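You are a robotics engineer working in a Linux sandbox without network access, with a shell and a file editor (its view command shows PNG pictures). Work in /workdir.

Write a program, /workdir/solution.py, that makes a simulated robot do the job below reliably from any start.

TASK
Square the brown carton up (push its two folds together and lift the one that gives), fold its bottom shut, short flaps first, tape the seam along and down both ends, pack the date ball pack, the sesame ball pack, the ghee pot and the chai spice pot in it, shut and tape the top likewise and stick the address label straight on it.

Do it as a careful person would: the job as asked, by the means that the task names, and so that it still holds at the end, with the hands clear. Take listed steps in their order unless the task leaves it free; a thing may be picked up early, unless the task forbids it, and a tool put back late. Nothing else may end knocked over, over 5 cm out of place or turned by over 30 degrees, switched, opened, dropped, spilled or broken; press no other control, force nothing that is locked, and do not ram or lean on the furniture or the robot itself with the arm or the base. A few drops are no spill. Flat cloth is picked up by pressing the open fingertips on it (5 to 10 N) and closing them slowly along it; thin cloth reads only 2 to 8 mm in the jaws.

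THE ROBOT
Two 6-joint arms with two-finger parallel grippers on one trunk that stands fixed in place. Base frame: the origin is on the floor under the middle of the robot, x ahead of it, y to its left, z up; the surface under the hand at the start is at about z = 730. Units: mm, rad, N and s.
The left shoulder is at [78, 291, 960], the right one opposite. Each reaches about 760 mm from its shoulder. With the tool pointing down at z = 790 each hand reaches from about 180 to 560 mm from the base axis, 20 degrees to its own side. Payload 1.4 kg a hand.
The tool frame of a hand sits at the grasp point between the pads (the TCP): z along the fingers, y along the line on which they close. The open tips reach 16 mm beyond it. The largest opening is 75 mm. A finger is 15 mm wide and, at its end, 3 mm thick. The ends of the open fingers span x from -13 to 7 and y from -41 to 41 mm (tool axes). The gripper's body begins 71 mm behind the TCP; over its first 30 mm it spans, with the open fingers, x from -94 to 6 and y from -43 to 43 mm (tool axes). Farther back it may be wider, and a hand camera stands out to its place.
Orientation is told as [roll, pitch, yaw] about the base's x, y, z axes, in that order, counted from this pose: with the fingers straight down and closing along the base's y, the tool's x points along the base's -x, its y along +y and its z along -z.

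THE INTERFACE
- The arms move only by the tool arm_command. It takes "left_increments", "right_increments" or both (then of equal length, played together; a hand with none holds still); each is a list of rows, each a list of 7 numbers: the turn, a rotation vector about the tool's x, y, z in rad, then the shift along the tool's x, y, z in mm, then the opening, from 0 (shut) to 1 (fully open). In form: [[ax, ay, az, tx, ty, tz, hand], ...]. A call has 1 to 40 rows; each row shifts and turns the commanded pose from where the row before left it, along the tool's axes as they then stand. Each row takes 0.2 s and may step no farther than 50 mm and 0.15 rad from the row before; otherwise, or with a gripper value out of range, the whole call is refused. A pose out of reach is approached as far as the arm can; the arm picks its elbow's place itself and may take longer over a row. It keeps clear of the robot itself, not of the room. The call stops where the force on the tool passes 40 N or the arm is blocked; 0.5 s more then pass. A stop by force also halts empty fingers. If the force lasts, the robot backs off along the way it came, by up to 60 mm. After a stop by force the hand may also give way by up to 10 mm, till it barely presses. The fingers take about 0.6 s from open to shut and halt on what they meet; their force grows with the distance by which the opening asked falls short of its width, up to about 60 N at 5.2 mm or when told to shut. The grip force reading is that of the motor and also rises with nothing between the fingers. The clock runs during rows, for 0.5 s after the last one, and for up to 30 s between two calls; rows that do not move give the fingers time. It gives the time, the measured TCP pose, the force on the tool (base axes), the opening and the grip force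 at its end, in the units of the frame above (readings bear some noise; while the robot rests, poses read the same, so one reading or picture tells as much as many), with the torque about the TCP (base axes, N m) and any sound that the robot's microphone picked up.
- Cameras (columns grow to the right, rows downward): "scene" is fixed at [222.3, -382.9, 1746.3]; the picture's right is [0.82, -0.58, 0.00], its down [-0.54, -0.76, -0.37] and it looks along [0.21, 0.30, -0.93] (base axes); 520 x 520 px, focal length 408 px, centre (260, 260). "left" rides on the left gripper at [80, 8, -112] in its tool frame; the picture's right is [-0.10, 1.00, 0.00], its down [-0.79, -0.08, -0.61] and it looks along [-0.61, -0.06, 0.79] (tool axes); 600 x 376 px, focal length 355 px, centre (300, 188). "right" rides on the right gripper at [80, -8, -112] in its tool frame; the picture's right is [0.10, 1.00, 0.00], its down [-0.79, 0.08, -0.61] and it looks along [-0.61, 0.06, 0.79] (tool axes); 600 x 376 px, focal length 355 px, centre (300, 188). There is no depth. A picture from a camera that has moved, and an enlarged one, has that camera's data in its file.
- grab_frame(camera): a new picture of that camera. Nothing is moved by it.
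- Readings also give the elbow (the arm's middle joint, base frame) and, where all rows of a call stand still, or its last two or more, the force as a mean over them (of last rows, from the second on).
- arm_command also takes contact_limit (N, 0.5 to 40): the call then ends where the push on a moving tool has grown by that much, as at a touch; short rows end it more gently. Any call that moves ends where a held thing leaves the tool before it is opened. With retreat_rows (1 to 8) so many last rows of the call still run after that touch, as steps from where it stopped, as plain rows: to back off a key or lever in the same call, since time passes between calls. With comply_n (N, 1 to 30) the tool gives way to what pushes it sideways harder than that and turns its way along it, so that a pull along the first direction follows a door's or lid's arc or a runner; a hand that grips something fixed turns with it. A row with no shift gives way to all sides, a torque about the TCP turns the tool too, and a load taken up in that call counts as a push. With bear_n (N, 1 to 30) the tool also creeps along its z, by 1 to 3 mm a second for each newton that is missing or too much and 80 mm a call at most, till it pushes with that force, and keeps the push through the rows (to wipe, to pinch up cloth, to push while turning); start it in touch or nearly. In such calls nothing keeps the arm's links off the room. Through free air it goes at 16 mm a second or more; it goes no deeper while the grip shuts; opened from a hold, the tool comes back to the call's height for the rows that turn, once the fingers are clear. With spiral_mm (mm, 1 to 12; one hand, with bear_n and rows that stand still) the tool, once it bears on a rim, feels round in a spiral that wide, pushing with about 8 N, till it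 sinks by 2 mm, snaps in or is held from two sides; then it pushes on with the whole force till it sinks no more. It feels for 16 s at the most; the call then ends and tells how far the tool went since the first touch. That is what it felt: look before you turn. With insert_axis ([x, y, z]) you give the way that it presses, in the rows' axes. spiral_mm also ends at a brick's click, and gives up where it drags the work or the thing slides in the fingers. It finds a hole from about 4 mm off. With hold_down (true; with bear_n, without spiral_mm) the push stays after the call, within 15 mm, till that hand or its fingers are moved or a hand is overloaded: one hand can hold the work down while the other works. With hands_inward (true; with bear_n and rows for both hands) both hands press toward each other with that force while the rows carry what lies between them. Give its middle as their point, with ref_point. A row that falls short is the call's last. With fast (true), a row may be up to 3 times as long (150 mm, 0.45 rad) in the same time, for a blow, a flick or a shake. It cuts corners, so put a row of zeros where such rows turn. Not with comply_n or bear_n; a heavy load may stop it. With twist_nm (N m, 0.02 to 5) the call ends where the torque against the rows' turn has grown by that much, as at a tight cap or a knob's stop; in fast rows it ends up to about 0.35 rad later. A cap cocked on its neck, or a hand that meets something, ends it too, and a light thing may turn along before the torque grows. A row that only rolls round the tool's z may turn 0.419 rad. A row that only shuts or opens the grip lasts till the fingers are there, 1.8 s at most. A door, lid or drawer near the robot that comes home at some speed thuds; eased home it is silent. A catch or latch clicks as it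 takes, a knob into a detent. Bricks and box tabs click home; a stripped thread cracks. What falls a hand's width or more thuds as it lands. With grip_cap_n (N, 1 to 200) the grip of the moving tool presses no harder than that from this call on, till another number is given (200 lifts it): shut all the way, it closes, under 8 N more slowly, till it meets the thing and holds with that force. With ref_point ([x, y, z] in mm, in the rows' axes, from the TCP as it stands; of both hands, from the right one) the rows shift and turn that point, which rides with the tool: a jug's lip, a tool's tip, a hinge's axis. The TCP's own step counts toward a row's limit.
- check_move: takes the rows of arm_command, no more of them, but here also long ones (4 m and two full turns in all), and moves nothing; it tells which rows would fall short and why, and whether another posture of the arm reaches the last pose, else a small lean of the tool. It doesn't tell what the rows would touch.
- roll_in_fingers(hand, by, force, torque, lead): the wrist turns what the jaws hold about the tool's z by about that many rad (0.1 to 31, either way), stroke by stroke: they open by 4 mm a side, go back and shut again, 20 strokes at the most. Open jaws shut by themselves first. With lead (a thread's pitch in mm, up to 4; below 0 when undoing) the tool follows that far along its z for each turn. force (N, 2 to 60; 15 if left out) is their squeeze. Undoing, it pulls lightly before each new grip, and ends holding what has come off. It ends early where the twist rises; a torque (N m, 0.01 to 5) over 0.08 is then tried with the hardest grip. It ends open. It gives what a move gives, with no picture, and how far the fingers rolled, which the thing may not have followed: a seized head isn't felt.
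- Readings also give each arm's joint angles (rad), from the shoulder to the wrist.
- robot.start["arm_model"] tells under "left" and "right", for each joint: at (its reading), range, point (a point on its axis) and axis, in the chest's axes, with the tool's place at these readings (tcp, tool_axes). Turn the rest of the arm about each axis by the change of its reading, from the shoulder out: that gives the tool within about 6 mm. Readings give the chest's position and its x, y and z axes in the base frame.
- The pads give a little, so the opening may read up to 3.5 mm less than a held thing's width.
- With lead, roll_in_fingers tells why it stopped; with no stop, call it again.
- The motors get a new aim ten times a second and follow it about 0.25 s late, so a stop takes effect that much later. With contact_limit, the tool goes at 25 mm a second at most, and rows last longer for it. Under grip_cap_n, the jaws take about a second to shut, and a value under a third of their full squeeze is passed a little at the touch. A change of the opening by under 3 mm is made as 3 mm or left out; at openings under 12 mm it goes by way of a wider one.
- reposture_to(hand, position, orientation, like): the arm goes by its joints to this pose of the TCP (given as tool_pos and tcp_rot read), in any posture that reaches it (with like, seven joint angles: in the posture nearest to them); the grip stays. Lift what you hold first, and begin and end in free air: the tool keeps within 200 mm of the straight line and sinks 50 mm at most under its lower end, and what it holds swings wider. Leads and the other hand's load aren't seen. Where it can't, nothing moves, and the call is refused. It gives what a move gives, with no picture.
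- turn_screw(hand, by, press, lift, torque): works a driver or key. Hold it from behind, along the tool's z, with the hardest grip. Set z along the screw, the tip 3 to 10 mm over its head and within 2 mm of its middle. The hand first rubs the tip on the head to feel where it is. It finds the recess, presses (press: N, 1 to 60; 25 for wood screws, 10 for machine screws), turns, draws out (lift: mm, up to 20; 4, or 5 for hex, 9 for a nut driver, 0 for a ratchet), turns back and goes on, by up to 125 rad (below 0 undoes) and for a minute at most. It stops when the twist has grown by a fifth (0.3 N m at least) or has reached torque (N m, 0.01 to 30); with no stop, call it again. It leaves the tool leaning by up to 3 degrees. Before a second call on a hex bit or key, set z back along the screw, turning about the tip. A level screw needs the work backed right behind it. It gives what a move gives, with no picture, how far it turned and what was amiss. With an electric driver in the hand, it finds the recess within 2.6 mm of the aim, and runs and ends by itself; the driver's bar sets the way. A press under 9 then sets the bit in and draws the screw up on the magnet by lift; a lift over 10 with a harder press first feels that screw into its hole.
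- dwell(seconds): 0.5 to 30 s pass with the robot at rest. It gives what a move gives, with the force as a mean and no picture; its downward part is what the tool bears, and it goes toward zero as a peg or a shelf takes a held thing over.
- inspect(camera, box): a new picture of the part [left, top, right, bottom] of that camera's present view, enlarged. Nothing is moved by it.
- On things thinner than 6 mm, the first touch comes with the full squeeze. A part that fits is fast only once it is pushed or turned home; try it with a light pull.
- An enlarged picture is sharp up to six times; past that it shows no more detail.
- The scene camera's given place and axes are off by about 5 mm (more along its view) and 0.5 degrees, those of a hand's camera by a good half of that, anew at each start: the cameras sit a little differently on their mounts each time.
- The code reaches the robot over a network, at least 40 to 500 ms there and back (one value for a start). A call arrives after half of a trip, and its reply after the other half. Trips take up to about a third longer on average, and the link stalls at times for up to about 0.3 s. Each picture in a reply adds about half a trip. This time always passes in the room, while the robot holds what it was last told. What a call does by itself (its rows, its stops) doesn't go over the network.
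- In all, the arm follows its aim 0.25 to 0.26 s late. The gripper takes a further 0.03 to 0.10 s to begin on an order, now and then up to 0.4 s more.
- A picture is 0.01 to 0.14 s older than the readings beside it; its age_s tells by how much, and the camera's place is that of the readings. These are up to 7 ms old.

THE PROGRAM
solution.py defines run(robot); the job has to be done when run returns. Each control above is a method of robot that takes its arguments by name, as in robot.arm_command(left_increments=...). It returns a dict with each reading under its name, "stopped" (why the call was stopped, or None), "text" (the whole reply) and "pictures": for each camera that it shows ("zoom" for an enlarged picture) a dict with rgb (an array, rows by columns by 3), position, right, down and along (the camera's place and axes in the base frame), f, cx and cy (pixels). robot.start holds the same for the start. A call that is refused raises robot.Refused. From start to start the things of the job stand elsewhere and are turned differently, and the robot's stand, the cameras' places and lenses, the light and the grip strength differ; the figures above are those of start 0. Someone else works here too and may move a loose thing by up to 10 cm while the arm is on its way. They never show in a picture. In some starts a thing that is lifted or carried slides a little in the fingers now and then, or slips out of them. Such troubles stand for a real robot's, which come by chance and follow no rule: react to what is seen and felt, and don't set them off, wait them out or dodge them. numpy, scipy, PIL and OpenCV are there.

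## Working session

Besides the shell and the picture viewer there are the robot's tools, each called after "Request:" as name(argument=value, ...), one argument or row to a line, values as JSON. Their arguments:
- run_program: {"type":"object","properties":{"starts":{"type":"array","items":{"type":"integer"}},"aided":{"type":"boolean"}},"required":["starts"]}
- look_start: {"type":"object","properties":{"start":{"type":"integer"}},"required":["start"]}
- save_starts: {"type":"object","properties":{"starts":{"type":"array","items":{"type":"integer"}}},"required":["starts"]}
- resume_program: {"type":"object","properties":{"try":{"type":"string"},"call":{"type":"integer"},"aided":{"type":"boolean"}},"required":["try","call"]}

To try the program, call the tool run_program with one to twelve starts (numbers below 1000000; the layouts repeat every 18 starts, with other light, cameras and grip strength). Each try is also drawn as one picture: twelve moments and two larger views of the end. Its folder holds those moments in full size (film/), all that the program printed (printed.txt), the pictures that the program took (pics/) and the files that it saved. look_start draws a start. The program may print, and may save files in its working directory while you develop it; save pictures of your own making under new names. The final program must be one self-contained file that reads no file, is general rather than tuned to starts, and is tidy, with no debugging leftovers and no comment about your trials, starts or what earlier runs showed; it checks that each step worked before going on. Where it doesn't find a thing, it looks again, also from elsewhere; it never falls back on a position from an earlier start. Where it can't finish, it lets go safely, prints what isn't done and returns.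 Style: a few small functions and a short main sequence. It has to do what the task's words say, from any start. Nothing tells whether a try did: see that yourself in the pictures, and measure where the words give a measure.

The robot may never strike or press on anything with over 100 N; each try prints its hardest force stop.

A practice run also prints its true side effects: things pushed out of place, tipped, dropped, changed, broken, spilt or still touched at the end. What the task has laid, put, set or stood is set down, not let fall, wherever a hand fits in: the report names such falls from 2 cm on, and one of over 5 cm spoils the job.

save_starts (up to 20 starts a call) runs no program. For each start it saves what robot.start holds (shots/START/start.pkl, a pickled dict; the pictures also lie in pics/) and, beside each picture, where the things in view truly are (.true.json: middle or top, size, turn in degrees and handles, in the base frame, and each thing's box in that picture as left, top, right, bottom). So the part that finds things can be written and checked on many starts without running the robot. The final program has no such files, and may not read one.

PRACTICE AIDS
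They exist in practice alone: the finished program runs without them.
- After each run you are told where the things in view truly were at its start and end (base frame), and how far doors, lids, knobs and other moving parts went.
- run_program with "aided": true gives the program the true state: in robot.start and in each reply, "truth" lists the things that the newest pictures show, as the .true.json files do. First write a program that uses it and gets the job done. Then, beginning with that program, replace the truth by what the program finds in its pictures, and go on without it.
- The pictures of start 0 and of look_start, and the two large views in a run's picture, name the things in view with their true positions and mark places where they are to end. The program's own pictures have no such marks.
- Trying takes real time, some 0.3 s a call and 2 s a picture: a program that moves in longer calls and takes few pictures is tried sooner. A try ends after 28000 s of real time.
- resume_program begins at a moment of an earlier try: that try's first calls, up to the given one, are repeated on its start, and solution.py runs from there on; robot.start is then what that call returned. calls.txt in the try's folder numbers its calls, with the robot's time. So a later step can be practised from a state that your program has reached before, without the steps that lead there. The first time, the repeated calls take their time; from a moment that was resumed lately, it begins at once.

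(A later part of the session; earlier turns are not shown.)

```bash
cd /workdir && cat src/d_bot.py src/h_gun.py src/i_pack.py src/k_main.py
```

```text
# ---------------------------------------------------------------- motion

class Bot:
    """Both arms, the cameras, and what is known of the room."""

    def __init__(self, robot):
        self.robot, self.scene, self.scene_error = robot, robot.start['pictures']['scene'], np.zeros(6)
        self.arms = self.left, self.right = Arm('left', robot.start), Arm('right', robot.start)
        self.room = {'table': box((500, 0, TABLE - 100), (900, 2000, 200)), 'stand': box((0, 0, 790), (320, 920, 200)),
                     'guard': box((0, 0, 760), (352, 920, 200)),
                     'wall': box((500, max(440, self.left.goal[0][1] + 60) + 100, 1000), (1500, 200, 1000))}
        self.gains = {camera: white_balance(picture) for camera, picture in robot.start['pictures'].items()}
        self.things, self.heard, self.tries = {}, [], 0

    @property
    def carton(self):
        return self.things['carton']

    def boxes(self, *but):
        return [b for name, b in self.room.items() if name not in but] \
            + [b for name, thing in self.things.items() if name not in but for b in thing.boxes()]

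    def other(self, arm):
        other = self.right if arm is self.left else self.left
        return other.room(*other.goal, other.force)

    def move(self, plans, step=25, **options):
        """Play waypoints (p, R, force, grip; what is left out stays) on one or both arms. False if stopped."""
        rows = {arm: [] for arm in plans}
        if not plans:
            return True
        for ways in zip(*plans.values()):
            ends = [(way.get('p', arm.goal[0]), way.get('R', arm.goal[1]), way.get('force', arm.force) * np.ones(3))
                    for arm, way in zip(plans, ways)]
            count = max(row_count(arm, end, step) for arm, end in zip(plans, ends))
            for arm, way, end in zip(plans, ways, ends):
                arm.grip = way.get('grip', arm.grip)
                rows[arm] += make_rows(arm, end, count)
            for arm in plans:
                rows[arm] += [[0] * 6 + [arm.grip]] * (max(map(len, rows.values())) - len(rows[arm]))
        for i in range(0, len(rows[arm]), 40):
            try:
                reply = self.robot.arm_command(**{arm.hand + '_increments': rows[arm][i:i + 40] for arm in plans}, **options)
            except self.robot.Refused as refusal:
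                for arm in plans:
                    arm.restart()
                    self.command_anew(arm)
                raise Failed(refusal)
            if not self.heed(reply, plans):
                return False
        return True

    def heed(self, reply, moved):
        """Take in a reply. A stop slackens both arms, so one that only held still takes its load up again."""
        self.heard += re.findall(r'\b(rip|snap)\b', reply['text'])
        short, slipped = reply['stopped'] or 'out of reach' in reply['text'], None
        if "robot's body" in reply['text']:
            self.room['guard'][1][0] = min(self.room['guard'][1][0] + 3, 195)
        for arm in self.arms:
            arm.read(reply)
            if arm.load and (arm.opening < 10 or arm in moved and 'left the tool' in reply['text']):
                slipped = self.note_release(arm)
            if short and arm in moved:
                arm.restart()
            if reply['stopped'] or short and arm in moved:
                self.command_anew(arm)
        if slipped:
            raise Failed(f'the {slipped.name} has slipped from the fingers')
        if reply['stopped']:
            self.move({arm: [{}] for arm in self.arms if arm not in moved}, 12)
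        return not short

    def command_anew(self, arm):
        """A move cut short leaves the robot's command at a pose that it does not tell; give it a known one."""
        p, R = arm.command = arm.aim(*arm.pose(), np.zeros(3))
        try:
            arm.read(self.robot.reposture_to(hand=arm.hand, position=p.tolist(), like=np.insert(arm.q, 2, 0).tolist(),
                                             orientation=Rotation.from_matrix(R @ DOWN).as_euler('xyz').tolist()))
        except self.robot.Refused:
            arm.command = arm.reading

    def note_release(self, arm):
        """What the hand held now lies under it."""
        thing, (at, turn), (tcp, R) = arm.load, arm.grasp, arm.tool()
        axes = R @ turn.T
        thing.pose = np.r_[(tcp - axes @ at)[:2], thing.pose[2], heading(axes[:, 0])]
        self.things[thing.name] = thing
        arm.empty()
        return thing

    def go(self, arm, step=25, **way):
        return self.move({arm: [way]}, step)

    def jaws(self, arm, opening, force=200):
        """Open or shut, and wait till the fingers stand still."""
        for _ in range(6):
            before = arm.opening
            self.move({arm: [dict(grip=opening / 75), {}]}, grip_cap_n=force)
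            if abs(arm.opening - before) < .6:
                break

    def settle(self, *arms, times=2):
        """Work off what the soft joints lag behind their goal."""
        for _ in range(times):
            for arm in arms:
                arm.correct()
            self.move({arm: [{}] for arm in arms})

    def follow(self, plans, within=3.5, step=8, most=28):
        """Go through waypoints one at a time, making up for the load. A hand that bears on something does so less after a stop."""
        for ways in zip(*plans.values()):
            for _ in range(4):
                moved = self.move({arm: [way] for arm, way in zip(plans, ways)}, step)
                lag = max([arm.correct(way.get('bear', np.zeros(3))) for arm, way in zip(plans, ways)]) if moved else np.inf
                if lag < within:
                    break
                if not moved:
                    ways = [dict(way, force=.82 * way['force']) if 'bear' in way else way for way in ways]
            if lag > most:
                raise HeldUp('a hand is held up')

    def relax(self, *arms):
        for arm in arms:
            arm.trim = np.zeros(6)
        self.move({arm: [dict(force=0)] for arm in arms}, 12)

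    def travel(self, arm, p, R, grip=None):
        """Go through free air, around everything known."""
        arm.trim, arm.force = np.zeros(6), np.zeros(3)
        arm.grip = arm.grip if grip is None else grip
        for berth in (25, 60, 100):
            if self.move({arm: route(arm, p, R, self.boxes(), self.other(arm) + [0, 0, 0, berth])}, 40):
                return
        raise HeldUp(f'the {arm.hand} arm is held up')

    def start(self, plans):
        """Bring each arm to the first of its waypoints."""
        for arm, (way, *_) in plans.items():
            self.travel(arm, way['p'], way['R'], way.get('grip'))
        self.settle(*plans)

    def park(self, *arms):
        """Swing outward, clear of the table and of the scene camera's view."""
        for arm in arms or self.arms:
            arm.use(TIP)
            turn = Rz(6 if arm.side > 0 else -112)
            p = shoulder(arm.side) + turn @ [245, 0, 10]
            if norm(p - arm.goal[0]) > 10:
                self.travel(arm, p, turn @ DOWN)

    def scene_camera(self, picture):
        return picture['position'] + self.scene_error[:3], rot(self.scene_error[3:]) @ camera_axes(picture)

    def balls(self):
        return np.vstack([arm.balls(*arm.pose(), arm.opening / 75) for arm in self.arms])

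    def hand_view(self, arm):
        picture = self.robot.grab_frame(camera=arm.hand)['pictures'][arm.hand]
        return View(picture, *arm.camera(*arm.tool()), self.gains[arm.hand], self.balls())

    def scene_view(self, points, around=0, covered=()):
        """The part of the scene camera's view that holds these points and so many mm around them."""
        whole = View(self.scene, *self.scene_camera(self.scene))
        pixels, size = whole.project(points), len(whole.free)
        side = np.clip(np.ptp(pixels, axis=0).max() + 2 * around * whole.scale(points.mean(0)), size / 6, size)
        corner = np.clip((pixels.min(0) + pixels.max(0) - side) / 2, 0, size - side)
        picture = self.robot.inspect(camera='scene', box=np.int32([*corner, *(corner + side)]).tolist())['pictures']['zoom']
        return View(picture, *self.scene_camera(picture), self.gains['scene'], self.balls(), covered)


def row_count(arm, end, step):
    p, R = arm.aim(*end)
    return int(max(norm(p - arm.command[0]) / step, norm(end[0] - arm.goal[0]) / step,
                   norm(rotvec(arm.command[1].T @ R)) / .12)) + 1


def make_rows(arm, end, count):
    """Increments that take the arm evenly from its goal and force to new ones."""
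    (p0, R0), f0, (p1, R1, f1) = arm.goal, arm.force, end
    aim = arm.aim(p0, R0, f0)
    shift, turn, rows = arm.command[0] - aim[0], rotvec(arm.command[1] @ aim[1].T), []
    for k in np.arange(1, count + 1) / count:
        p, R = arm.aim(p0 + k * (p1 - p0), R0 @ rot(k * rotvec(R0.T @ R1)), f0 + k * (f1 - f0))
        p, R = p + (1 - k) * shift, rot((1 - k) * turn) @ R
        last, axes = arm.command
        parts = int(max(norm(p - last) / 48, norm(rotvec(axes.T @ R)) / .145)) + 1
        part = rotvec(axes.T @ R) / parts
        rows += [[*part, *(axes @ rot(i * part)).T @ (p - last) / parts, arm.grip] for i in range(parts)]
        arm.command = p, R
    arm.goal, arm.force = (p1, R1), f1
    return np.array(rows).tolist()


# ---------------------------------------------------------------- picking and placing

def grasp(bot, arm, thing, at, turn, width, force=200):
    """Shut the fingers on a thing and lift it. Taken at a slant, it lines up with them as it comes free."""
    bot.jaws(arm, 0, force)
    if not -5 < arm.opening - width < 12:
        bot.jaws(arm, width + 25)
        raise Failed(f'the {thing.name} is not in the fingers')
    del bot.things[thing.name]
    arm.hold(thing, at, turn)
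    arm.taken, arm.force, arm.trim = arm.goal, -9.81 * thing.mass * EZ, np.zeros(6)
    bot.go(arm, 10, p=arm.taken[0] + 30 * EZ, force=0)
    bot.go(arm, 20, p=arm.taken[0] + 85 * EZ)
    if abs(arm.opening - width) > 5:
        raise Failed(f'the {thing.name} is askew in the fingers')


def set_down(bot, arm, p, R):
    """Set what the hand holds on the table, with the TCP at this pose."""
    arm.use(np.zeros(3))
    bot.travel(arm, p + 70 * EZ, R)
    bot.follow({arm: [dict(p=p + 12 * EZ)]}, 1.5, 12)
    bot.go(arm, 4, p=p - 2 * EZ)
    bot.note_release(arm)
    bot.go(arm, 4)
    bot.jaws(arm, min(arm.opening + 30, 75))
    bot.go(arm, 15, p=p + 80 * EZ)


BUTT, ROLL, ROLLER = np.array([[-143, -16.5, 0], [35.5, 8.5, 0], [141.5, -50.5, 0]])
FOREHAND = np.array([-52, -16.5, -2]), Ry(-45) @ DOWN
BACKHAND = np.array([-44, -16.5, -2]), Ry(-14) @ Rz(180) @ DOWN


def pick_gun(bot, at, turn):
    right, gun = bot.right, bot.things['tape gun']
    right.use(np.zeros(3))
    ways = approach(bot, gun, lambda: {right: [dict(p=gun.centre + gun.axes @ at + h * EZ, R=gun.axes @ turn, grip=55 / 75)
                                               for h in (75, 25, 0)]})[right]
    bot.follow({right: ways[1:]}, 1.5, 12)
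    grasp(bot, right, gun, at, turn, 21.5)


def move_gun(bot, pose):
    (at, turn), gun = FOREHAND, bot.things['tape gun']
    pick_gun(bot, at, turn)
    set_down(bot, bot.right, pose[:3] + Rz(pose[3]) @ at, Rz(pose[3]) @ turn)
    miss = locate(bot, gun, arms=[bot.right]).pose - pose
    if norm(miss[:3]) > 25 or np.cos(np.radians(miss[3])) < .98:
        raise Failed('the tape gun does not lie as it was put')


def clear_gun(bot):
    """Make room for the right hand beside the flat carton."""
    gun = bot.things['tape gun']
    lack = 72 - gaps(np.append(gun.centre + gun.axes @ ROLL, 55), bot.carton.boxes())
    if lack > 14:
        move_gun(bot, gun.pose - lack * np.append(bot.carton.axes[:, 1], 0))


def turn_gun(bot):
    """The wrist cannot take the gun backhand as it lies; lay it anew where it can."""
    right, gun = bot.right, bot.things['tape gun']
    right.use(np.zeros(3))
    dx, dy, yaw = grid(range(-80, 21, 20), range(-20, 131, 20), range(20, 90, 5))
    axes = Rz(yaw)
    centres = gun.centre + gun.axes @ ROLL + np.column_stack([dx, dy, 0 * dx]) - axes @ ROLL
    cost = np.hypot(dx, dy) / 150 + yaw / 100
    for at, turn in (FOREHAND, BACKHAND):
        right.hold(gun, at, turn)
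        for h in (0, 90):
            p, R = centres + axes @ at + h * EZ, axes @ turn
            cost += risk(right.margin(p, R), right.slack(R, p, bot.boxes(gun.name, 'table')) - 25 - 50 * (h == 0))
    right.empty()
    move_gun(bot, np.append(centres[cost.argmin()], yaw[cost.argmin()]))


# ---------------------------------------------------------------- taping

LEG = 48
UP_THE_END = (-160, -LEG, 184), (-134, -LEG, 184), (-126, -LEG, 184, (2, 0)), *((-126, z, 184, (5, 0)) for z in (-LEG, -28, -8))
FIRST_HALF = tuple((x, 12, 170, (0, -8)) for x in (-75, -45, -20))
SECOND_HALF = tuple((x, 12, 165 - x / 4, (0, -7)) for x in (10, 40, 70, 100))
DOWN_THE_END = tuple((126, z, 124, (-4.5, 0)) for z in (-30, -LEG))
ONCE_MORE = tuple((126, z, 124, (-6, 0)) for z in (-LEG, -LEG - 6, -35, -LEG))
OFF_THE_END = (126, -LEG, 124, (-1, 0)), (140, -LEG, 124)
AWAY = (165, 5 - LEG, 128), (195, 20 - LEG, 132), (220, 45 - LEG, 136)


def onto_top(more=0):
    x = more - 99
    return (-131, -2, 182), (-126, 19, 178), (x, 18, 172), (x, 12, 172, (0, -2)), (x, 12, 170, (0, -8))


def onto_end(more=0):
    x, z = 133 + more, -12 - more / 2
    return (102, 12, 140, (0, -1)), (118, 16, 136), (x, 10, 130), (x, z, 126), (126, z, 124, (-2, 0)), (126, z, 124, (-4.5, 0))


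def gun_way(centre, axes, x, z, pitch, push=(0, 0)):
    """The roller's axle over the seam: x from the carton's middle, z from its top; the push along both."""
    force = axes @ [push[0], 0, push[1]]
    return dict(p=centre + axes @ [x, 0, HALF_HEIGHT + z], R=axes @ frame(arc(pitch, EZ, -EX), EY) @ BACKHAND[1],
                force=force, bear=force / max(norm(push), 1e-9))


def choose_spots(bot):
    """The station, where the gun gets round the carton, and the bay, where the left hand gets into it; if possible the same."""
    right = bot.right
    right.hold(bot.things['tape gun'], *BACKHAND)
    right.use((ROLLER - BACKHAND[0]) @ BACKHAND[1])

    def askew(centres, yaw):
        return yaw - heading((shoulder(1) - centres).T) - 3

    def cost(centres, yaw):
        stretch = norm(centres - WALLS[0] * Rz(yaw)[:, :, 0] - [*shoulder(-1)[:2], TABLE], axis=1)
        total = 2 * np.minimum(askew(centres, yaw), 0) ** 2 + abs(yaw - 130) + 2 * np.maximum(stretch - 490, 0)
        for stop, z in itertools.product((UP_THE_END[0], UP_THE_END[3], onto_top()[-1], SECOND_HALF[-1], DOWN_THE_END[-1]), (52, 126)):
            way = gun_way(centres + z * EZ, Rz(yaw), *stop)
            total += 15 * risk(right.margin(way['p'], way['R'], way['force']),
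                               right.slack(way['R'], way['p'], bot.boxes('carton', 'tape gun', 'table')))
        return total
    bot.station = bot.bay = best_spot(bot, 158, range(120, 143, 2), cost)
    right.empty()
    if norm(bot.station[:2] - shoulder(1)[:2]) > 600:
        bot.bay = best_spot(bot, 158, range(110, 143, 2), lambda centres, yaw: askew(centres, yaw) ** 2, nearest=330)


def hold_flaps(bot, others):
    """Press both long flaps shut with the left hand's open fingers."""
    carton, left = bot.carton, bot.left
    left.use(TIP)
    forces = (0, 1, 6, 10, 13) if carton.angles[1, LONG, 1] < 90 else (0, 0, 0, 0, 13)
    ways = [dict(p=carton.at(60, 0, HALF_HEIGHT + h), force=-f * EZ, bear=EZ * (f > 0), grip=g / 75, boxes=bot.boxes('carton'), others=others)
            for h, g, f in zip((70, 40, 25, 12, 5), (75, 75, 66, 50, 36), forces)]
    orient(left, ways, straddle(carton, -1, range(20, 70, 5)), 50)
    return {left: [bearable(left, way) for way in ways]}


def press_top(bot, others):
    """Hold the carton down with the left hand's shut fingers, beside the seam."""
    carton, left = bot.carton, bot.left
    x, y, k = grid((30, 90), (-63,), range(len(TURNS)))
    way = dict(p=carton.centre + np.column_stack([x, y, HALF_HEIGHT + 2 + 0 * x]) @ carton.axes.T, turns=TURNS[k.astype(int)],
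               force=-13 * EZ, bear=EZ, grip=0, boxes=bot.boxes(), others=others)
    way['cost'] = risk(left.margin(way['p'] + 25 * EZ, way['turns']), 10) + 3 * (1 + way['turns'][:, 2, 2])
    orient(left, [way])
    bot.travel(left, way['p'] + 25 * EZ, way['R'], 0)
    bot.follow({left: [dict(p=way['p'] + 8 * EZ)]})
    bot.follow({left: [dict(way, force=-6 * EZ), bearable(left, way)]}, 10)


def tape_seam(bot):
    """Up the right end, along the seam and down the left end; then draw the gun off, which cuts the tape."""
    bring(bot, bot.station)
    carton, (left, right), higher = bot.carton, bot.arms, 0
    pick_gun(bot, *BACKHAND)
    right.use((ROLLER - right.grasp[0]) @ right.grasp[1])

    def ways(stops):
        return [gun_way(carton.centre + higher * EZ, carton.axes, *stop) for stop in stops]

    def swept(stops):
        return np.vstack([balls for way in ways(stops) for balls in (
            right.room(way['p'], way['R'], way['force']), [*(way['p'] + way['R'] @ BACKHAND[1].T @ (BUTT - ROLLER)), 45])])

    def roll(stops, most=28):
        bot.follow({right: ways(stops)}, 3, 5, most)

    def round_edge(stops):
        """The roller may run back to the face that it came from; it then goes round again, and farther."""
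        for more in (0, 7, 14):
            with contextlib.suppress(HeldUp):
                return roll(stops(more), 13)
            right.trim = np.zeros(6)
        raise Failed('the roller does not get round the edge')

    def listen(least):
        """The tape rips off the roll only where it sticks; a gun that has slid in the fingers misses the seam."""
        if bot.heard.count('rip') < least:
            bot.go(right, 8, p=right.goal[0] + 50 * EZ, force=0)
            raise Failed('the tape is not heard to run')
        bot.heard = []
    bot.follow({left: approach(bot, carton, lambda: hold_flaps(bot, swept(FIRST_HALF[1:])))[left][1:]})
    bot.start({right: ways(UP_THE_END)})
    bot.heard = []
    roll(UP_THE_END)
    listen(3)
    round_edge(onto_top)
    roll(FIRST_HALF)
    listen(3)
    carton.angles.update({(1, kind, side): 90 for kind in (SHORT, LONG) for side in (1, -1)})
    higher = np.clip(right.pose()[0][2] - right.goal[0][2], -8, 8)
    back_off(bot, left, by=80)
    press_top(bot, swept((SECOND_HALF + onto_end() + DOWN_THE_END + OFF_THE_END)[1::2]))
    roll(SECOND_HALF)
    listen(4)
    round_edge(onto_end)
    roll(DOWN_THE_END)
    roll(ONCE_MORE * (bot.heard.count('rip') < 3) + OFF_THE_END)
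    listen(3)
    back_off(bot, left)
    bot.park(left)
    bot.follow({right: ways(AWAY)}, 5)
    set_down(bot, right, *right.taken)
    bot.park(right)
    if 'snap' not in bot.heard:
        raise Failed('the tape was not heard to part')


# ---------------------------------------------------------------- packing

FLOOR = -44


def count_in(bot, thing, floor):
    """Count a thing among the carton's contents if it was let go between its walls."""
    carton = bot.carton
    x, y, _ = (thing.centre - carton.centre) @ carton.axes
    if abs(x) < WALLS[0] and abs(y) < WALLS[1]:
        carton.contents.append(box((x, y, floor + thing.size[2] / 2), thing.size, carton.axes.T @ thing.axes))
        del bot.things[thing.name]


def stow_ways(bot, thing, at, turn, xs, y, floor, yaws):
    """Down between the flaps, leaning as the hand needs room; at the end the thing is almost level."""
    carton, ways = bot.carton, []
    length, width, height = thing.size
    boxes = bot.boxes('carton', 'table', thing.name) + carton.boxes()[:-4]
    for h in (130 - floor + 15, 110 - floor * .75, 75 - floor * .5, 40 - floor * .25, 25, 0):
        free = h / 160
        leans = np.linspace(-1, 1, 5)
        x, dy, lean, pitch, yaw = grid(xs, (0, -y * free / 2), leans * (13 + 12 * free), leans * (450 / length + 4 + 22 * free), yaws)
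        axes = carton.axes @ Rx(lean) @ Ry(pitch) @ Rz(yaw)
        low = abs(axes[:, 2]) @ thing.size / 2
        centres = carton.centre + np.column_stack([x, y + dy, floor + low + h]) @ carton.axes.T
        ways.append(dict(p=centres + axes @ at, turns=axes @ turn, boxes=boxes, grip=(width + 3) / 75,
                         cost=(low - height / 2) / (4 if h == 0 else 40)))
    return ways


def plan_packing(bot, thing, side, floor):
    """The hold that serves both to take a thing and to stow it."""
    left, plans = bot.left, []
    length, width, height = thing.size
    round_ = length == width
    left.use(np.zeros(3))
    for tilt in ((0, 15, 30, 42) if round_ else (25, 32, 39, 46)):
        turn = Ry(-tilt) @ DOWN
        at = np.array([0 if round_ else length / 2 - 14, 0, height / 2 - 19]) - turn @ TIP * [not round_, 0, 1]
        way, lean, skew = grid(range(0, 360, 15), [0], [0]) if round_ else grid((0, 180), range(-24, 25, 8), range(-16, 17, 8))
        axes = thing.axes @ Rz(way)
        take = [dict(p=thing.centre + axes @ at + h * (axes @ Rx(lean))[..., 2], turns=axes @ Rx(lean) @ Rz(skew) @ turn,
                     cost=abs(lean) / 8 + abs(skew) / 4, grip=(width + 20) / 75, boxes=bot.boxes(thing.name, 'board')) for h in (60, 0)]
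        cost = orient(left, take, steady=50)
        for way in take:
            way['grip'] = min(way['grip'] + .45 * abs(way['R'][2, 1]) + .08 * bot.tries, 1)
        left.hold(thing, at, turn)
        stow = stow_ways(bot, thing, at, turn, (0, 20, 40) if round_ else (-22, -12, 0), 32 * side, floor,
                         range(0, 360, 20) if round_ else (176, 180, 184))
        plans.append((cost + orient(left, stow), take, stow, (at, turn)))
        left.empty()
    return min(plans, key=lambda plan: plan[0])[1:]


def pack(bot, name):
    """The packs go side by side on the floor, the pots on them."""
    left, number, chosen = bot.left, GOODS.index(name), {}
    floor = FLOOR + 38 * (number > 1)
    if name in bot.things:
        count_in(bot, bot.things[name], floor)
    if name not in bot.things:
        return
    bring(bot, bot.bay)
    thing = bot.things[name]
    width = thing.size[1]

    def plan():
        take, chosen['stow'], chosen['hold'] = plan_packing(bot, thing, (1, -1)[number % 2], floor)
        return {left: take}
    bot.follow({left: approach(bot, thing, plan)[left][1:]}, 1.5, 12)
    stow = chosen['stow']
    grasp(bot, left, thing, *chosen['hold'], width, 18)
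    bot.travel(left, stow[0]['p'], stow[0]['R'])
    bot.follow({left: [dict(way, grip=0) for way in stow]}, 2.5, 12)
    if left.pose()[0][2] > left.goal[0][2] + 12:
        raise Failed(f'the {name} does not go down')
    count_in(bot, bot.note_release(left), floor)
    bot.jaws(left, width + 12)
    bot.follow({left: [dict(p=way['p'], R=way['R']) for way in stow[-2::-1]]}, 5, 12)


def pull_packs(bot):
    """Draw both packs toward the left end, where the hand had no room for them, so that the right flap can fold in."""
    bring(bot, bot.bay)
    carton, left = bot.carton, bot.left
    left.use(TIP)
    tilt, yaw = grid(range(30, 60, 4), (176, 180, 184))
    boxes = bot.boxes('carton', 'table') + carton.boxes()[2:-4]
    stops = ((-90, 150), (-95, 100), (-99, 50), (-101, 5), (-101, -24), (-84, -24), (-68, -24), (-76, -20), (-80, 20), (-85, 80), (-85, 150))
    ways = [dict(p=carton.at(x - (0, 4, -3, 7, 2, -6)[bot.tries] * (x < -90), 0, z), grip=56 / 75, boxes=boxes) for x, z in stops]
    orient(left, ways, carton.axes @ Rz(yaw) @ Ry(-tilt) @ DOWN)
    bot.start({left: ways})
    bot.follow({left: ways[1:]}, 2.5, 12)
    carton.contents = [box((8, 32 * side, FLOOR + 19), 2 * half) for side, (_, half, _) in zip((1, -1), carton.contents)]


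# ---------------------------------------------------------------- the job

def attempt(bot, what, step):
    """Do a step, over again if its checks fail. False if it cannot be done."""
    for bot.tries in range(6):
        try:
            if bot.tries:
                withdraw(bot)
            step(bot)
            return True
        except Failed as trouble:
            print(f'Trouble while trying to {what}: {trouble}')
    with contextlib.suppress(Failed):
        withdraw(bot)
    return False


STEPS = (
    ('find the things', survey),
    ('make room beside the carton', clear_gun),
    ('square the carton up', square),
    ('lay the tape gun ready', turn_gun),
    ('find room for the carton', choose_spots),
    ('lay the carton ready', lay_ready),
    ('crease the left short flap', lambda bot: crease_short_flap(bot, 1)),
    ('crease the right short flap', lambda bot: crease_short_flap(bot, -1)),
    ('stand the carton bottom up', stand),
    ('fold the bottom shut', fold_shut),
    ('tape the bottom', tape_seam),
    ('turn the carton over', turn_over),
    ('pack the date ball pack', lambda bot: pack(bot, 'date ball pack')),
    ('pack the sesame ball pack', lambda bot: pack(bot, 'sesame ball pack')),
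    ('draw the packs clear of the flaps', pull_packs),
    ('pack the ghee pot', lambda bot: pack(bot, 'ghee pot')),
    ('pack the chai spice pot', lambda bot: pack(bot, 'chai spice pot')),
    ('fold the top shut', fold_shut),
    ('tape the top', tape_seam),
    ('put the tape gun back', lambda bot: move_gun(bot, bot.gun_home)),
    ('stick the label on', stick_label),
    ('get the label straight', check_label),
)


def run(robot):
    bot = Bot(robot)
    for done, (what, step) in enumerate(STEPS):
        if not attempt(bot, what, step):
            print('Not done:', '; '.join(what for what, _ in STEPS[done:]))
            return
    print('The carton is packed, taped and labelled.')
```

```bash
cd /workdir && cat src/c_things.py src/z_dev.py; cat f.sh r.sh mk.sh
```

```text
# ---------------------------------------------------------------- the things

TABLE = 730
WALLS = (112, 76.5)          # from the carton's middle to its end walls and to its long walls
HINGES = (48, 52)            # and to the creases of its short and its long flaps
FLAP = 74
SHORT, LONG = 0, 1
FLAPS = list(itertools.product((1, -1), (SHORT, LONG), (1, -1)))             # end, kind, side
FLAT = 2                     # the angle between the flat carton's walls
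HALF_HEIGHT = 54             # of the shut carton


class Thing:
    """A loose thing: the boxes that it fills and the faces that it is known by, in its own frame."""

    def __init__(self, name, z, solids, faces, turn=30, mass=0, heavy=(0, 0, 0)):
        self.name, self.solids, self.faces, self.turn = name, solids, faces, turn
        self.pose, self.mass, self.heavy = np.array([500, -130, z, 0.]), mass, np.array(heavy, float)

    @property
    def centre(self):
        return self.pose[:3]

    @property
    def axes(self):
        return Rz(self.pose[3])

    @property
    def size(self):
        return 2 * self.solids[0][1]

    def boxes(self):
        return placed(self.solids, self.pose)

    def corners(self):
        return np.vstack([corners for corners, _ in self.faces]) @ Rz(self.pose[3]).T + self.centre

    def balls(self):
        found = []
        for centre, half, _ in self.solids:
            r = min(*half, 18)
            found += [(*(centre + p), r + 2) for p in grid(*(np.linspace(r - h, h - r, int((h - r) / 15 + 1.9)) for h in half)).T]
        return np.array(found)


class Carton(Thing):
    """The squared carton. Its axes run along it, across it and toward the end that is being shut; its walls meet at `angle`."""

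    name, turn = 'carton', 30

    def __init__(self, spot, stance, angle, angles, contents=()):
        self.stance, self.angle, self.angles, self.contents = stance, angle, dict(angles), list(contents)
        low = min(corners[:, 2].min() for corners, _ in self.faces) - 2.5 * abs(stance[2, 1])
        self.pose = np.array([*spot[:2], TABLE - low, spot[-1]])

    def like(self, **changes):
        return Carton(**dict(spot=self.pose, stance=self.stance, angle=self.angle, angles=self.angles, contents=self.contents) | changes)

    @property
    def axes(self):
        return Rz(self.pose[3]) @ self.stance

    @property
    def solids(self):
        return self.plates()

    @property
    def faces(self):
        return [plate_face(plate) for plate in self.solids]

    def at(self, *local):
        return self.centre + self.axes @ np.array(local, float)

    def flap(self, kind, side, angle, end=1, axes=None):
        """From the middle to a flap's crease, the way the flap points, and its outward normal."""
        x, y, z = (self.axes if axes is None else axes).T
        middle, out = side * np.array([(x, arc(self.angle - 90, x, y)), (arc(self.angle, x, y), y)][kind])
        return WALLS[kind] * middle + HINGES[kind] * end * z, arc(angle, end * z, -out), arc(angle, out, end * z)

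    def plate(self, end, kind, side, angle):
        crease, along, normal = self.flap(kind, side, angle, end, self.stance)
        return box(crease + FLAP / 2 * along, (FLAP, (146, 218)[kind], 4), frame(along, normal))

    def plates(self, angles=()):
        walls = []
        for kind, side in itertools.product((SHORT, LONG), (1, -1)):
            crease, up, out = self.flap(kind, side, 0, 1, self.stance)
            walls.append(box(crease - HINGES[kind] * up, (2 * HINGES[kind], 2 * WALLS[1 - kind], 4), frame(up, out)))
        return walls + [self.plate(*flap, angle) for flap, angle in {**self.angles, **dict(angles)}.items()]

    def boxes(self, angles=()):
        return placed(self.contents + self.plates(angles), self.pose)


def plate_face(plate):
    centre, half, R = plate
    return rectangle(centre, half[0] * R[:, 0], half[1] * R[:, 1]), None


class Tube(Thing):
    """The carton as it lies, opened by an angle. Its x runs toward the top flaps, its y toward the fold that stays on the table."""

    def __init__(self, angle):
        folds = np.cumsum([(0, 186, -8), -222 * EY, 152 * arc(angle, -EY, EZ) + 3 * EZ, 222 * EY], 0)
        solids = [box((a + b) / 2, (249, norm(b - a) - 3, 4), frame(EX, np.cross(EX, unit(b - a)))) for a, b in zip(folds, np.roll(folds, 1, 0))]
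        faces = [plate_face((centre, half * [k, 1, 1], R)) for centre, half, R in solids for k in (1, .4)]
        super().__init__('carton', TABLE + 10, solids, faces, 40)
        self.angle = angle


def flat_carton():
    carton = Tube(FLAT)
    slots = [rectangle((87.5 * side, 35, 0), 37 * EX, 3 * EY) for side in (1, -1)]
    carton.faces = [(face, None) for face in (rectangle(0 * EZ, 125 * EX, 182.5 * EY), rectangle(0 * EZ, 50 * EX, 186 * EY), *slots, *slots)]
    carton.solids = [box((0, 0, -5), (249, 372, 10))]
    return carton


def ball_pack(name, tint):
    solids = [box((0, 0, 0), (135, 42, 38))]
    return Thing(name, TABLE + 31, solids, solid_faces(solids, tint) + [(rectangle(19 * EZ, 64.5 * EX, 18.5 * EY), None)], 90, .09)


def pot(name, tint, height, mass):
    return Thing(name, TABLE + 12 + height / 2, [box((0, 0, 0), (50, 50, height))], [(disc(height / 2 * EZ, 24), tint)], 0, mass)


def tape_gun():
    """Its x runs from the handle to the roller, its y toward the roll."""
    solids = [box((-90, -16.5, 2), (126, 21, 33)), box((35, 8, 0), (106, 106, 50)), box((112, -32, 0), (60, 40, 50))]
    discs = [(disc((35.5, 8.5, 24), 55), None), (disc((35.5, 8.5, 24), 38), 'red'), (disc((141.5, -51, 25), 12), None)]
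    return Thing('tape gun', TABLE + 29, solids, solid_faces(solids[:1], 'red') + discs, 50, .5, (20, 0, 0))


def address_label():
    """It lies on its feeder, and its end toward -x overhangs."""
    feeder, label = box((30.5, 0, -39), (109, 118, 72)), box((0, 0, -1), (114, 76, 2))
    return Thing('label', TABLE + 75, [feeder, label], solid_faces([feeder], 'slate') + [(rectangle(0 * EZ, 57 * EX, 38 * EY), 'white')], 45)


def leaflet():
    up, back = Ry(30)[:, 2], Ry(30)[:, 0]
    return Thing('leaflet', TABLE, [box(152 * up + 10 * back, (20, 420, 304), Ry(30))], [(rectangle(152 * up, 210 * EY, 152 * up), 'white')], 15)


def order_board():
    solids = [box((0, 0, 0), (170, 270, 12))]
    return Thing('board', TABLE + 6, solids, solid_faces(solids), 90)


# ================================================================ development harness
import sys, types, pickle, time, traceback, glob, json
from PIL import Image
np.set_printoptions(precision=1, suppress=True, linewidth=200)
DRY, VERBOSE, MOST_TRIES = False, 1, 4
LOG = {'m': 9, 's': 999}
import builtins


def print(*a, loud=False):
    if DRY or loud: builtins.print(*a)
    if not DRY:
        with open('log.txt', 'a') as f: builtins.print(*a, file=f)


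class Proxy:
    def __init__(s, robot):
        s.robot, s.start, s.n, s.Refused, s.truth, s.last = robot, robot.start, 0, robot.Refused, robot.start.get('truth'), robot.start
        s.known = {t['name']: t for t in s.truth or []}

    def __getattr__(s, name):
        def call(**k):
            try:
                r = getattr(s.robot, name)(**k); s.n += 1
            except s.Refused as e:
                s.n += 1; print('  !!', s.n, 'REFUSED', name, str(e)[:150]); raise
            if r.get('pictures'):
                s.truth = r.get('truth'); s.known.update({t['name']: t for t in s.truth or []})
            if name in ('arm_command', 'reposture_to'):
                s.last = r
                for l in r['text'].split('\n'):
                    if l and not l.startswith(('clock', 'left_', 'right_', 'chest', 'left joints', 'right joints', 'stops so far')) and not re.fullmatch('heard: [ripsna, ]*', l.strip()):
                        print('  !!', s.n, l[:150])
            return r
        return call


def register():
    m = types.ModuleType('sol'); m.__dict__.update(globals()); sys.modules['sol'] = m
    mine = Bot.__module__
    for v in list(globals().values()):
        if isinstance(v, type) and v.__module__ == mine: v.__module__ = 'sol'


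def keep(bot, k):
    d = {k: v for k, v in bot.__dict__.items() if k not in ('robot', 'views')}
    pickle.dump((d, bot.robot.n, int(str(k).split('_')[0])), open(f'ck{k}.pkl', 'wb'))


def restore(robot, f):
    bot = Bot.__new__(Bot); d, n, k = pickle.load(open('/workdir/runs/' + f, 'rb'))
    bot.__dict__.update(d); bot.robot = Proxy(robot); bot.robot.n = n
    return bot, k


def told(R):
    z = R[:, 2]; return f'tilt {np.degrees(np.arccos(-z[2])):.0f} az {heading(z):.0f} yaw {np.degrees(Rotation.from_matrix(R @ DOWN).as_euler("xyz")[2]):.0f}'


def show(bot, *arms, tag=''):
    for a in arms:
        p, R = a.pose(); print('   ', bot.robot.n, tag, a.hand[0], p, 'e', p - a.goal[0], np.degrees(rotvec(R @ a.goal[1].T)), 'F', a.felt(), 'o', a.opening)


def report(arm, ways):
    for w in ways:
        print('   ', arm.hand[0], w['p'], told(w['R']), f"m {arm.margin(w['p'], w['R'], w.get('force', np.zeros(3))):.2f} s {arm.slack(**w):.0f}")


def marked(bot, v):
    im = np.ascontiguousarray(v.picture['rgb']).copy()
    for a in bot.arms:
        tcp, R = a.tool()
        for s in (1, -1):
            P = tcp + np.array([(x, s * (a.opening / 2 + y), z) for x, y, z in ((5, 7, -8), (3, 3, 16), (-9, 3, 16), (-32, 7, -8))]) @ R.T
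            if ((P - v.position) @ v.axes[:, 2]).min() > 20: cv2.polylines(im, [np.int32(v.project(P) * 16)], False, (0, 255, 255), 1, cv2.LINE_AA, 4)
    return im


def peek(bot, name=None, P=None, size=520):
    if DRY: return
    P = np.array(P if P is not None else bot.carton.centre + 30 * EZ if 'carton' in bot.things else (450, -150, 800), float)
    v = View(bot.scene, *bot.scene_camera(bot.scene)); (x, y), k = v.project(P), size / 2 * v.scale(P)
    p = bot.robot.inspect(camera='scene', box=[int(max(0, x - k)), int(max(0, y - k)), int(min(520, x + k)), int(min(520, y + k))])['pictures']['zoom']
    if name: Image.fromarray(marked(bot, View(p, *bot.scene_camera(p)))).save(name + '.png')
    state(bot, name or '')


def handpic(bot, arm, name):
    if not DRY: Image.fromarray(marked(bot, bot.hand_view(arm))).save(name + '.png')


def true_carton(bot):
    c = bot.carton; T = {t['name'][13:]: t for t in bot.robot.truth or [] if t['name'].startswith('brown carton')}
    A, B, F = [], [], []
    for w, (kind, side) in dict(front=(1, -1), back=(1, 1), left=(0, -1), right=(0, 1)).items():
        for e, end in dict(bottom=-1, top=1).items():
            t = T.get(f'{w} {e} flap')
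            if t: A.append(np.eye(3)[kind] * side * WALLS[kind] + end * HINGES[kind] * EZ); B.append(t['pivot']); F.append((A[-1], t['now']))
        t = T.get(f'{w} wall' if w != 'front' else '')
        if t: A.append(np.eye(3)[kind] * side * WALLS[kind]); B.append(t['centre'])
    if len(A) < 4 or np.linalg.svd(np.array(A) - np.mean(A, 0))[1][1] < 20: return
    A, B = np.array(A), np.array(B); best = None
    for m in (1, -1):
        R, res = Rotation.align_vectors(B - B.mean(0), (A - A.mean(0)) * [m, 1, 1])
        res += .01 * norm(B.mean(0) - R.apply(A.mean(0) * [m, 1, 1]) - c.centre)
        if best is None or res < best[0] - 1e-6: best = res, R.as_matrix(), m
    res, R, m = best; centre = B.mean(0) - R @ (A.mean(0) * [m, 1, 1])
    S = np.diag(np.sign(np.diag(R.T @ c.axes))); S[1, 1] = S[0, 0] * S[2, 2]; angles = {}
    for a, now in F:
        v = S @ (a * [m, 1, 1]); kind = int(v[1] != 0); angles[int(np.sign(v[2])), kind, int(np.sign(v[kind]))] = now
    return centre, R @ S, angles, T.get('left wall', T.get('right wall', {})).get('now')


def state(bot, tag=''):
    if DRY or not bot.robot.truth or 'carton' not in bot.things: return
    if not isinstance(bot.carton, Carton):
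        print('  T', bot.robot.n, tag, [(t['name'][13:17], t.get('now', (t.get('centre'), t.get('yaw')))) for t in bot.robot.truth if t['name'] in ('brown carton', 'brown carton left wall')]); return
    x = true_carton(bot)
    if not x: return
    centre, R, A, wall = x; c = bot.carton
    f = lambda e: ' '.join(f'{A[e, k, s]:.0f}' if (e, k, s) in A else '?' for k in (0, 1) for s in (1, -1))
    o = f'  T {bot.robot.n} {tag} c{np.round(centre).astype(int)} d{np.round((centre - c.centre) @ Rz(c.pose[3])).astype(int)} r{np.round(np.degrees(rotvec(R @ c.axes.T))).astype(int)} w{wall} up[{f(1)}] dn[{f(-1)}]'
    for t in bot.robot.truth:
        if t['name'].endswith(('pack', 'pot', 'address label')) and 'centre' in t:
            p = (np.array(t['centre']) - centre) @ R
            if abs(p[0]) < 130 and abs(p[1]) < 90 and abs(p[2]) < 100:
                o += f"\n       {t['name'][:5]} {np.round(p).astype(int)} y{round((t['yaw'] - heading(R[:, 0]) + 45) % 90 - 45)} t{t['tilt']}"
    print(o)


def wrap(name, owner=None):
    def deco(f):
        old = getattr(owner, name) if owner else globals()[name]
        new = functools.wraps(old)(lambda *a, **k: f(old, *a, **k))
        setattr(owner, name, new) if owner else globals().__setitem__(name, new)
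    return deco


@wrap('glance')
def _(old, bot, shapes, arms, reach, turn):
    if DRY:
        bot.things[shapes[0].name] = DRYPICK(shapes); bot.views = []; return True
    before = shapes[0].pose; LOG['fits'] = []; r = old(bot, shapes, arms, reach, turn)
    fits = LOG['fits'][:len(shapes)]; k = int(np.argmax([f[1] * (1.06 if i == 0 else 1) for i, f in enumerate(fits)])); pose, score, sure = fits[k]; thing = shapes[k]
    if r and thing.pose is not pose: pose, score, sure = LOG['fits'][-1]
    o = f'  see {bot.robot.n} {thing.name[:6]} sure {sure:.1f} {np.round(pose).astype(int)} moved {np.round(pose - before).astype(int)}'
    if len(shapes) > 1: o += f" best {k} {getattr(thing, 'angle', '')} of {[round(float(f[1])) for f in LOG['fits']]}"
    t = [t for t in bot.robot.known.values() if t['name'] in (thing.name, 'address ' + thing.name, 'order ' + thing.name) and 'centre' in t]
    if t and thing.name != 'leaflet': o += f" true-seen {np.round(t[0]['centre'] - pose[:3]).astype(int)} {(t[0]['yaw'] - pose[3] + 45) % 90 - 45:.0f}"
    if VERBOSE > 0 or not r: print(o + ('' if r else ' NOT FOUND'))
    if thing.name == 'carton' and VERBOSE > 0: state(bot)
    tiles = []
    pickle.dump(([(cv2.imencode('.jpg', v.picture['rgb'], [1, 97])[1], {k: v.picture[k] for k in ('f', 'cx', 'cy')}, v.position, v.axes, v.gain, cv2.imencode('.png', v.free)[1]) for v in bot.views], thing, pose, bot.robot.truth), open(f'see{bot.robot.n}.pkl', 'wb'))
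    for v in bot.views:
        im = np.ascontiguousarray(v.picture['rgb']).copy(); im[v.free == 0] //= 2
        for corners, _ in thing.faces:
            P = corners @ Rz(pose[3]).T + pose[:3]
            if ((P - v.position) @ v.axes[:, 2]).min() > 20: cv2.polylines(im, [np.int32(v.project(P) * 16)], True, (0, 255, 0), 1, cv2.LINE_AA, 4)
        tiles.append(cv2.resize(im, (int(im.shape[1] * 400 / im.shape[0]), 400), interpolation=cv2.INTER_AREA))
    Image.fromarray(np.hstack(tiles)).save(f"fit{bot.robot.n}.jpg", quality=88)
    return r


def DRYPICK(shapes):
    return shapes[0]


@wrap('fit')
def _(old, views, thing, reach, turn):
    if DRY: return thing.pose, -abs(thing.angle - 88), 2
    LOG.setdefault('fits', []).append(old(views, thing, reach, turn))
    return LOG['fits'][-1]


@wrap('adjust')
def _(old, bot, prints, matches):
    r = old(bot, prints, matches); print('  cal', [len(m) for m in matches.values()], f'rms {r:.2f}')
    for a in bot.arms: print('     ', np.degrees(a.errors[:6]), a.errors[6:9], np.degrees(a.errors[9:11]))
    return r


@wrap('move', Bot)
def _(old, bot, plans, *a, **k):
    for arm, ways in plans.items():
        for w in ways:
            if 'R' in w and 'p' in w:
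                m = float(arm.margin(w['p'], w['R'], w.get('force', arm.force) * np.ones(3)))
                if m < LOG['m']: LOG['m'], LOG['mw'] = m, arm.hand[0] + str(np.round(w['p']).astype(int))
                if 'boxes' in w:
                    s = float(arm.slack(**dict(w, force=w.get('force', arm.force) * np.ones(3))))
                    if s < LOG['s']: LOG['s'], LOG['sw'] = s, arm.hand[0] + str(np.round(w['p']).astype(int))
    r = old(bot, plans, *a, **k)
    if VERBOSE > 1: show(bot, *plans)
    return r


@wrap('route')
def _(old, arm, p, R, boxes, others):
    ways = old(arm, p, R, boxes, others); at, turn = (np.array([w[k] for w in ways]) for k in 'pR'); balls = arm.balls(at, turn)
    g = np.minimum(gaps(balls, boxes).min(-1), gaps(balls, (), others).min(-1) + 25)[:-1]
    if len(g) and g.min() < LOG.get('g', 999): LOG['g'], LOG['gw'] = g.min(), arm.hand[0] + str(np.round(at[g.argmin()]).astype(int))
    return ways


class Halt(Exception):
    pass


def steps(robot, first=0, last=99, ck=None, pics=True, before=None):
    register()
    bot, first = restore(robot, ck) if ck else (Bot(Proxy(robot)), first)
    LOG['n'] = lambda: bot
    if before: before(bot)
    for k, (name, step) in list(enumerate(STEPS))[first:last + 1]:
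        keep(bot, k); LOG.update(m=9, s=999, g=999, mw='', sw='', gw=''); t, n = time.process_time(), bot.robot.n

        def logged(bot):
            if bot.tries: keep(bot, f'{k}_{bot.tries}')
            try:
                step(bot)
            except Failed as e:
                print(f'  FAILED #{k} @{bot.robot.n}', e, [f'{f.name}:{f.lineno}' for f in traceback.extract_tb(e.__traceback__) if f.name not in ('<lambda>', '_')][1:], loud=True)
                show(bot, *bot.arms); peek(bot, f'f{bot.robot.n}')
                if bot.tries >= MOST_TRIES - 1: raise Halt
                raise
        try:
            ok = attempt(bot, name, logged)
        except Halt:
            ok = False
        except Exception:
            print(traceback.format_exc()[-700:], loud=True); ok = False
        flag = '<<<' if LOG['m'] < .03 or LOG['s'] < -6 or LOG['g'] < 3 else ''
        if VERBOSE >= 0 or flag or not ok:
            print(f"#{k} {name} @{n} t{bot.robot.last.get('clock', 0):.0f} cpu {time.process_time() - t:.0f} m {LOG['m']:.2f}{LOG['mw'] * int(LOG['m'] < .06)} s {LOG['s']:.0f}{LOG['sw'] * int(LOG['s'] < 0)} g {LOG['g']:.0f}{LOG['gw'] * int(LOG['g'] < 10)} {flag}",
                  )
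        if pics and ok and k != 4: peek(bot, f's{k}')
        if not ok: break
    else:
        keep(bot, k + 1); print('END', k + 1, '@', bot.robot.n, loud=True)
    return bot


@wrap('read_flaps')
def _(old, bot, kind, *angles):
    if DRY:
        bot.park(); return {s: bot.carton.angles[1, kind, s] for s in (1, -1)}
    r = old(bot, kind, *angles); print('  flaps', kind, r); return r


@wrap('find_label')
def _(old, bot):
    r = old(bot); print('  label turn', round(r, 1), np.round((bot.things['label on the carton'].centre - bot.carton.centre) @ bot.carton.axes)); return r


@wrap('heed', Bot)
def _(old, bot, reply, moved):
    r = old(bot, reply, moved); h = re.findall(r'\b(rip|snap)\b', reply['text'])
    if h and not DRY:
        c = bot.carton; p = (bot.right.pose()[0] - c.centre) @ c.axes - HALF_HEIGHT * EZ
        LOG['tape'] = LOG.get('tape', '') + f" {''.join(x[0] for x in h).upper()}{p[0]:.0f},{p[2]:.0f}"
    return r


@wrap('heed', Bot)
def _(old, bot, reply, moved):
    rows = []
    for a in bot.arms:
        q = np.delete(reply[a.hand + '_joint angles'], 2); d = solve(a.side, *a.command) - q; p = a.command[0] - reply[a.hand + '_tool_pos']
        if (norm(d) > .15 or reply['stopped']) and not DRY:
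            with open('blk.txt', 'a') as f: builtins.print(bot.robot.n, a.hand[0], int(a in moved), int('blocked' in (reply['stopped'] or '')), *np.round(d, 3), *np.round(p), file=f)
    return old(bot, reply, moved)


@wrap('set_down')
def _(old, *a):
    if LOG.get('tape'): print('  tape', LOG.pop('tape'))
    return old(*a)


@wrap('jaws', Bot)
def _(old, bot, arm, opening, force=200):
    old(bot, arm, opening, force)
    if opening == 0 and not DRY: print(f'  grip {bot.robot.n} {arm.opening:.1f} {told(arm.goal[1])} e', arm.pose()[0] - arm.goal[0])


@wrap('park', Bot)
def _(old, bot, *arms):
    old(bot, *arms)
    for a in arms or bot.arms:
        d = solve(a.side, *a.command) - a.q
        if not DRY and not a.load and abs(d * STIFFNESS / FRICTION).max() > 9: print('  !! drift', bot.robot.n, a.hand, np.round(d * STIFFNESS / FRICTION, 1))
#!/bin/bash
# f.sh last [extra]: fresh run
cd /workdir; { echo; echo; [ -n "$2" ] && cat $2; echo "def run(robot):"; echo "    steps(robot, 0, $1, before=globals().get('before'))"; } > exp.py; ./mk.sh
#!/bin/bash
# r.sh run first last [verbose] [extra-file]: resume from a step
cd /workdir; d=$(basename $(ls -d runs/$1* | head -1))
{ echo; echo; [ -n "$5" ] && cat $5; echo "def run(robot):"; echo "    global VERBOSE"; echo "    VERBOSE = ${4:-1}"; echo "    steps(robot, 0, $3, '$d/ck$2.pkl', before=globals().get('before'))"; } > exp.py; ./mk.sh
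python3 - <<E
import pickletools,pickle,sys,types
class U(pickle.Unpickler):
    def find_class(s,m,n): return type(n,(),{}) if m=='sol' else super().find_class(m,n)
print('$d', U(open('runs/$d/ck$2.pkl','rb')).load()[1])
E
#!/bin/bash
cd /workdir; cat src/[a-z]_*.py exp.py > solution.py
```

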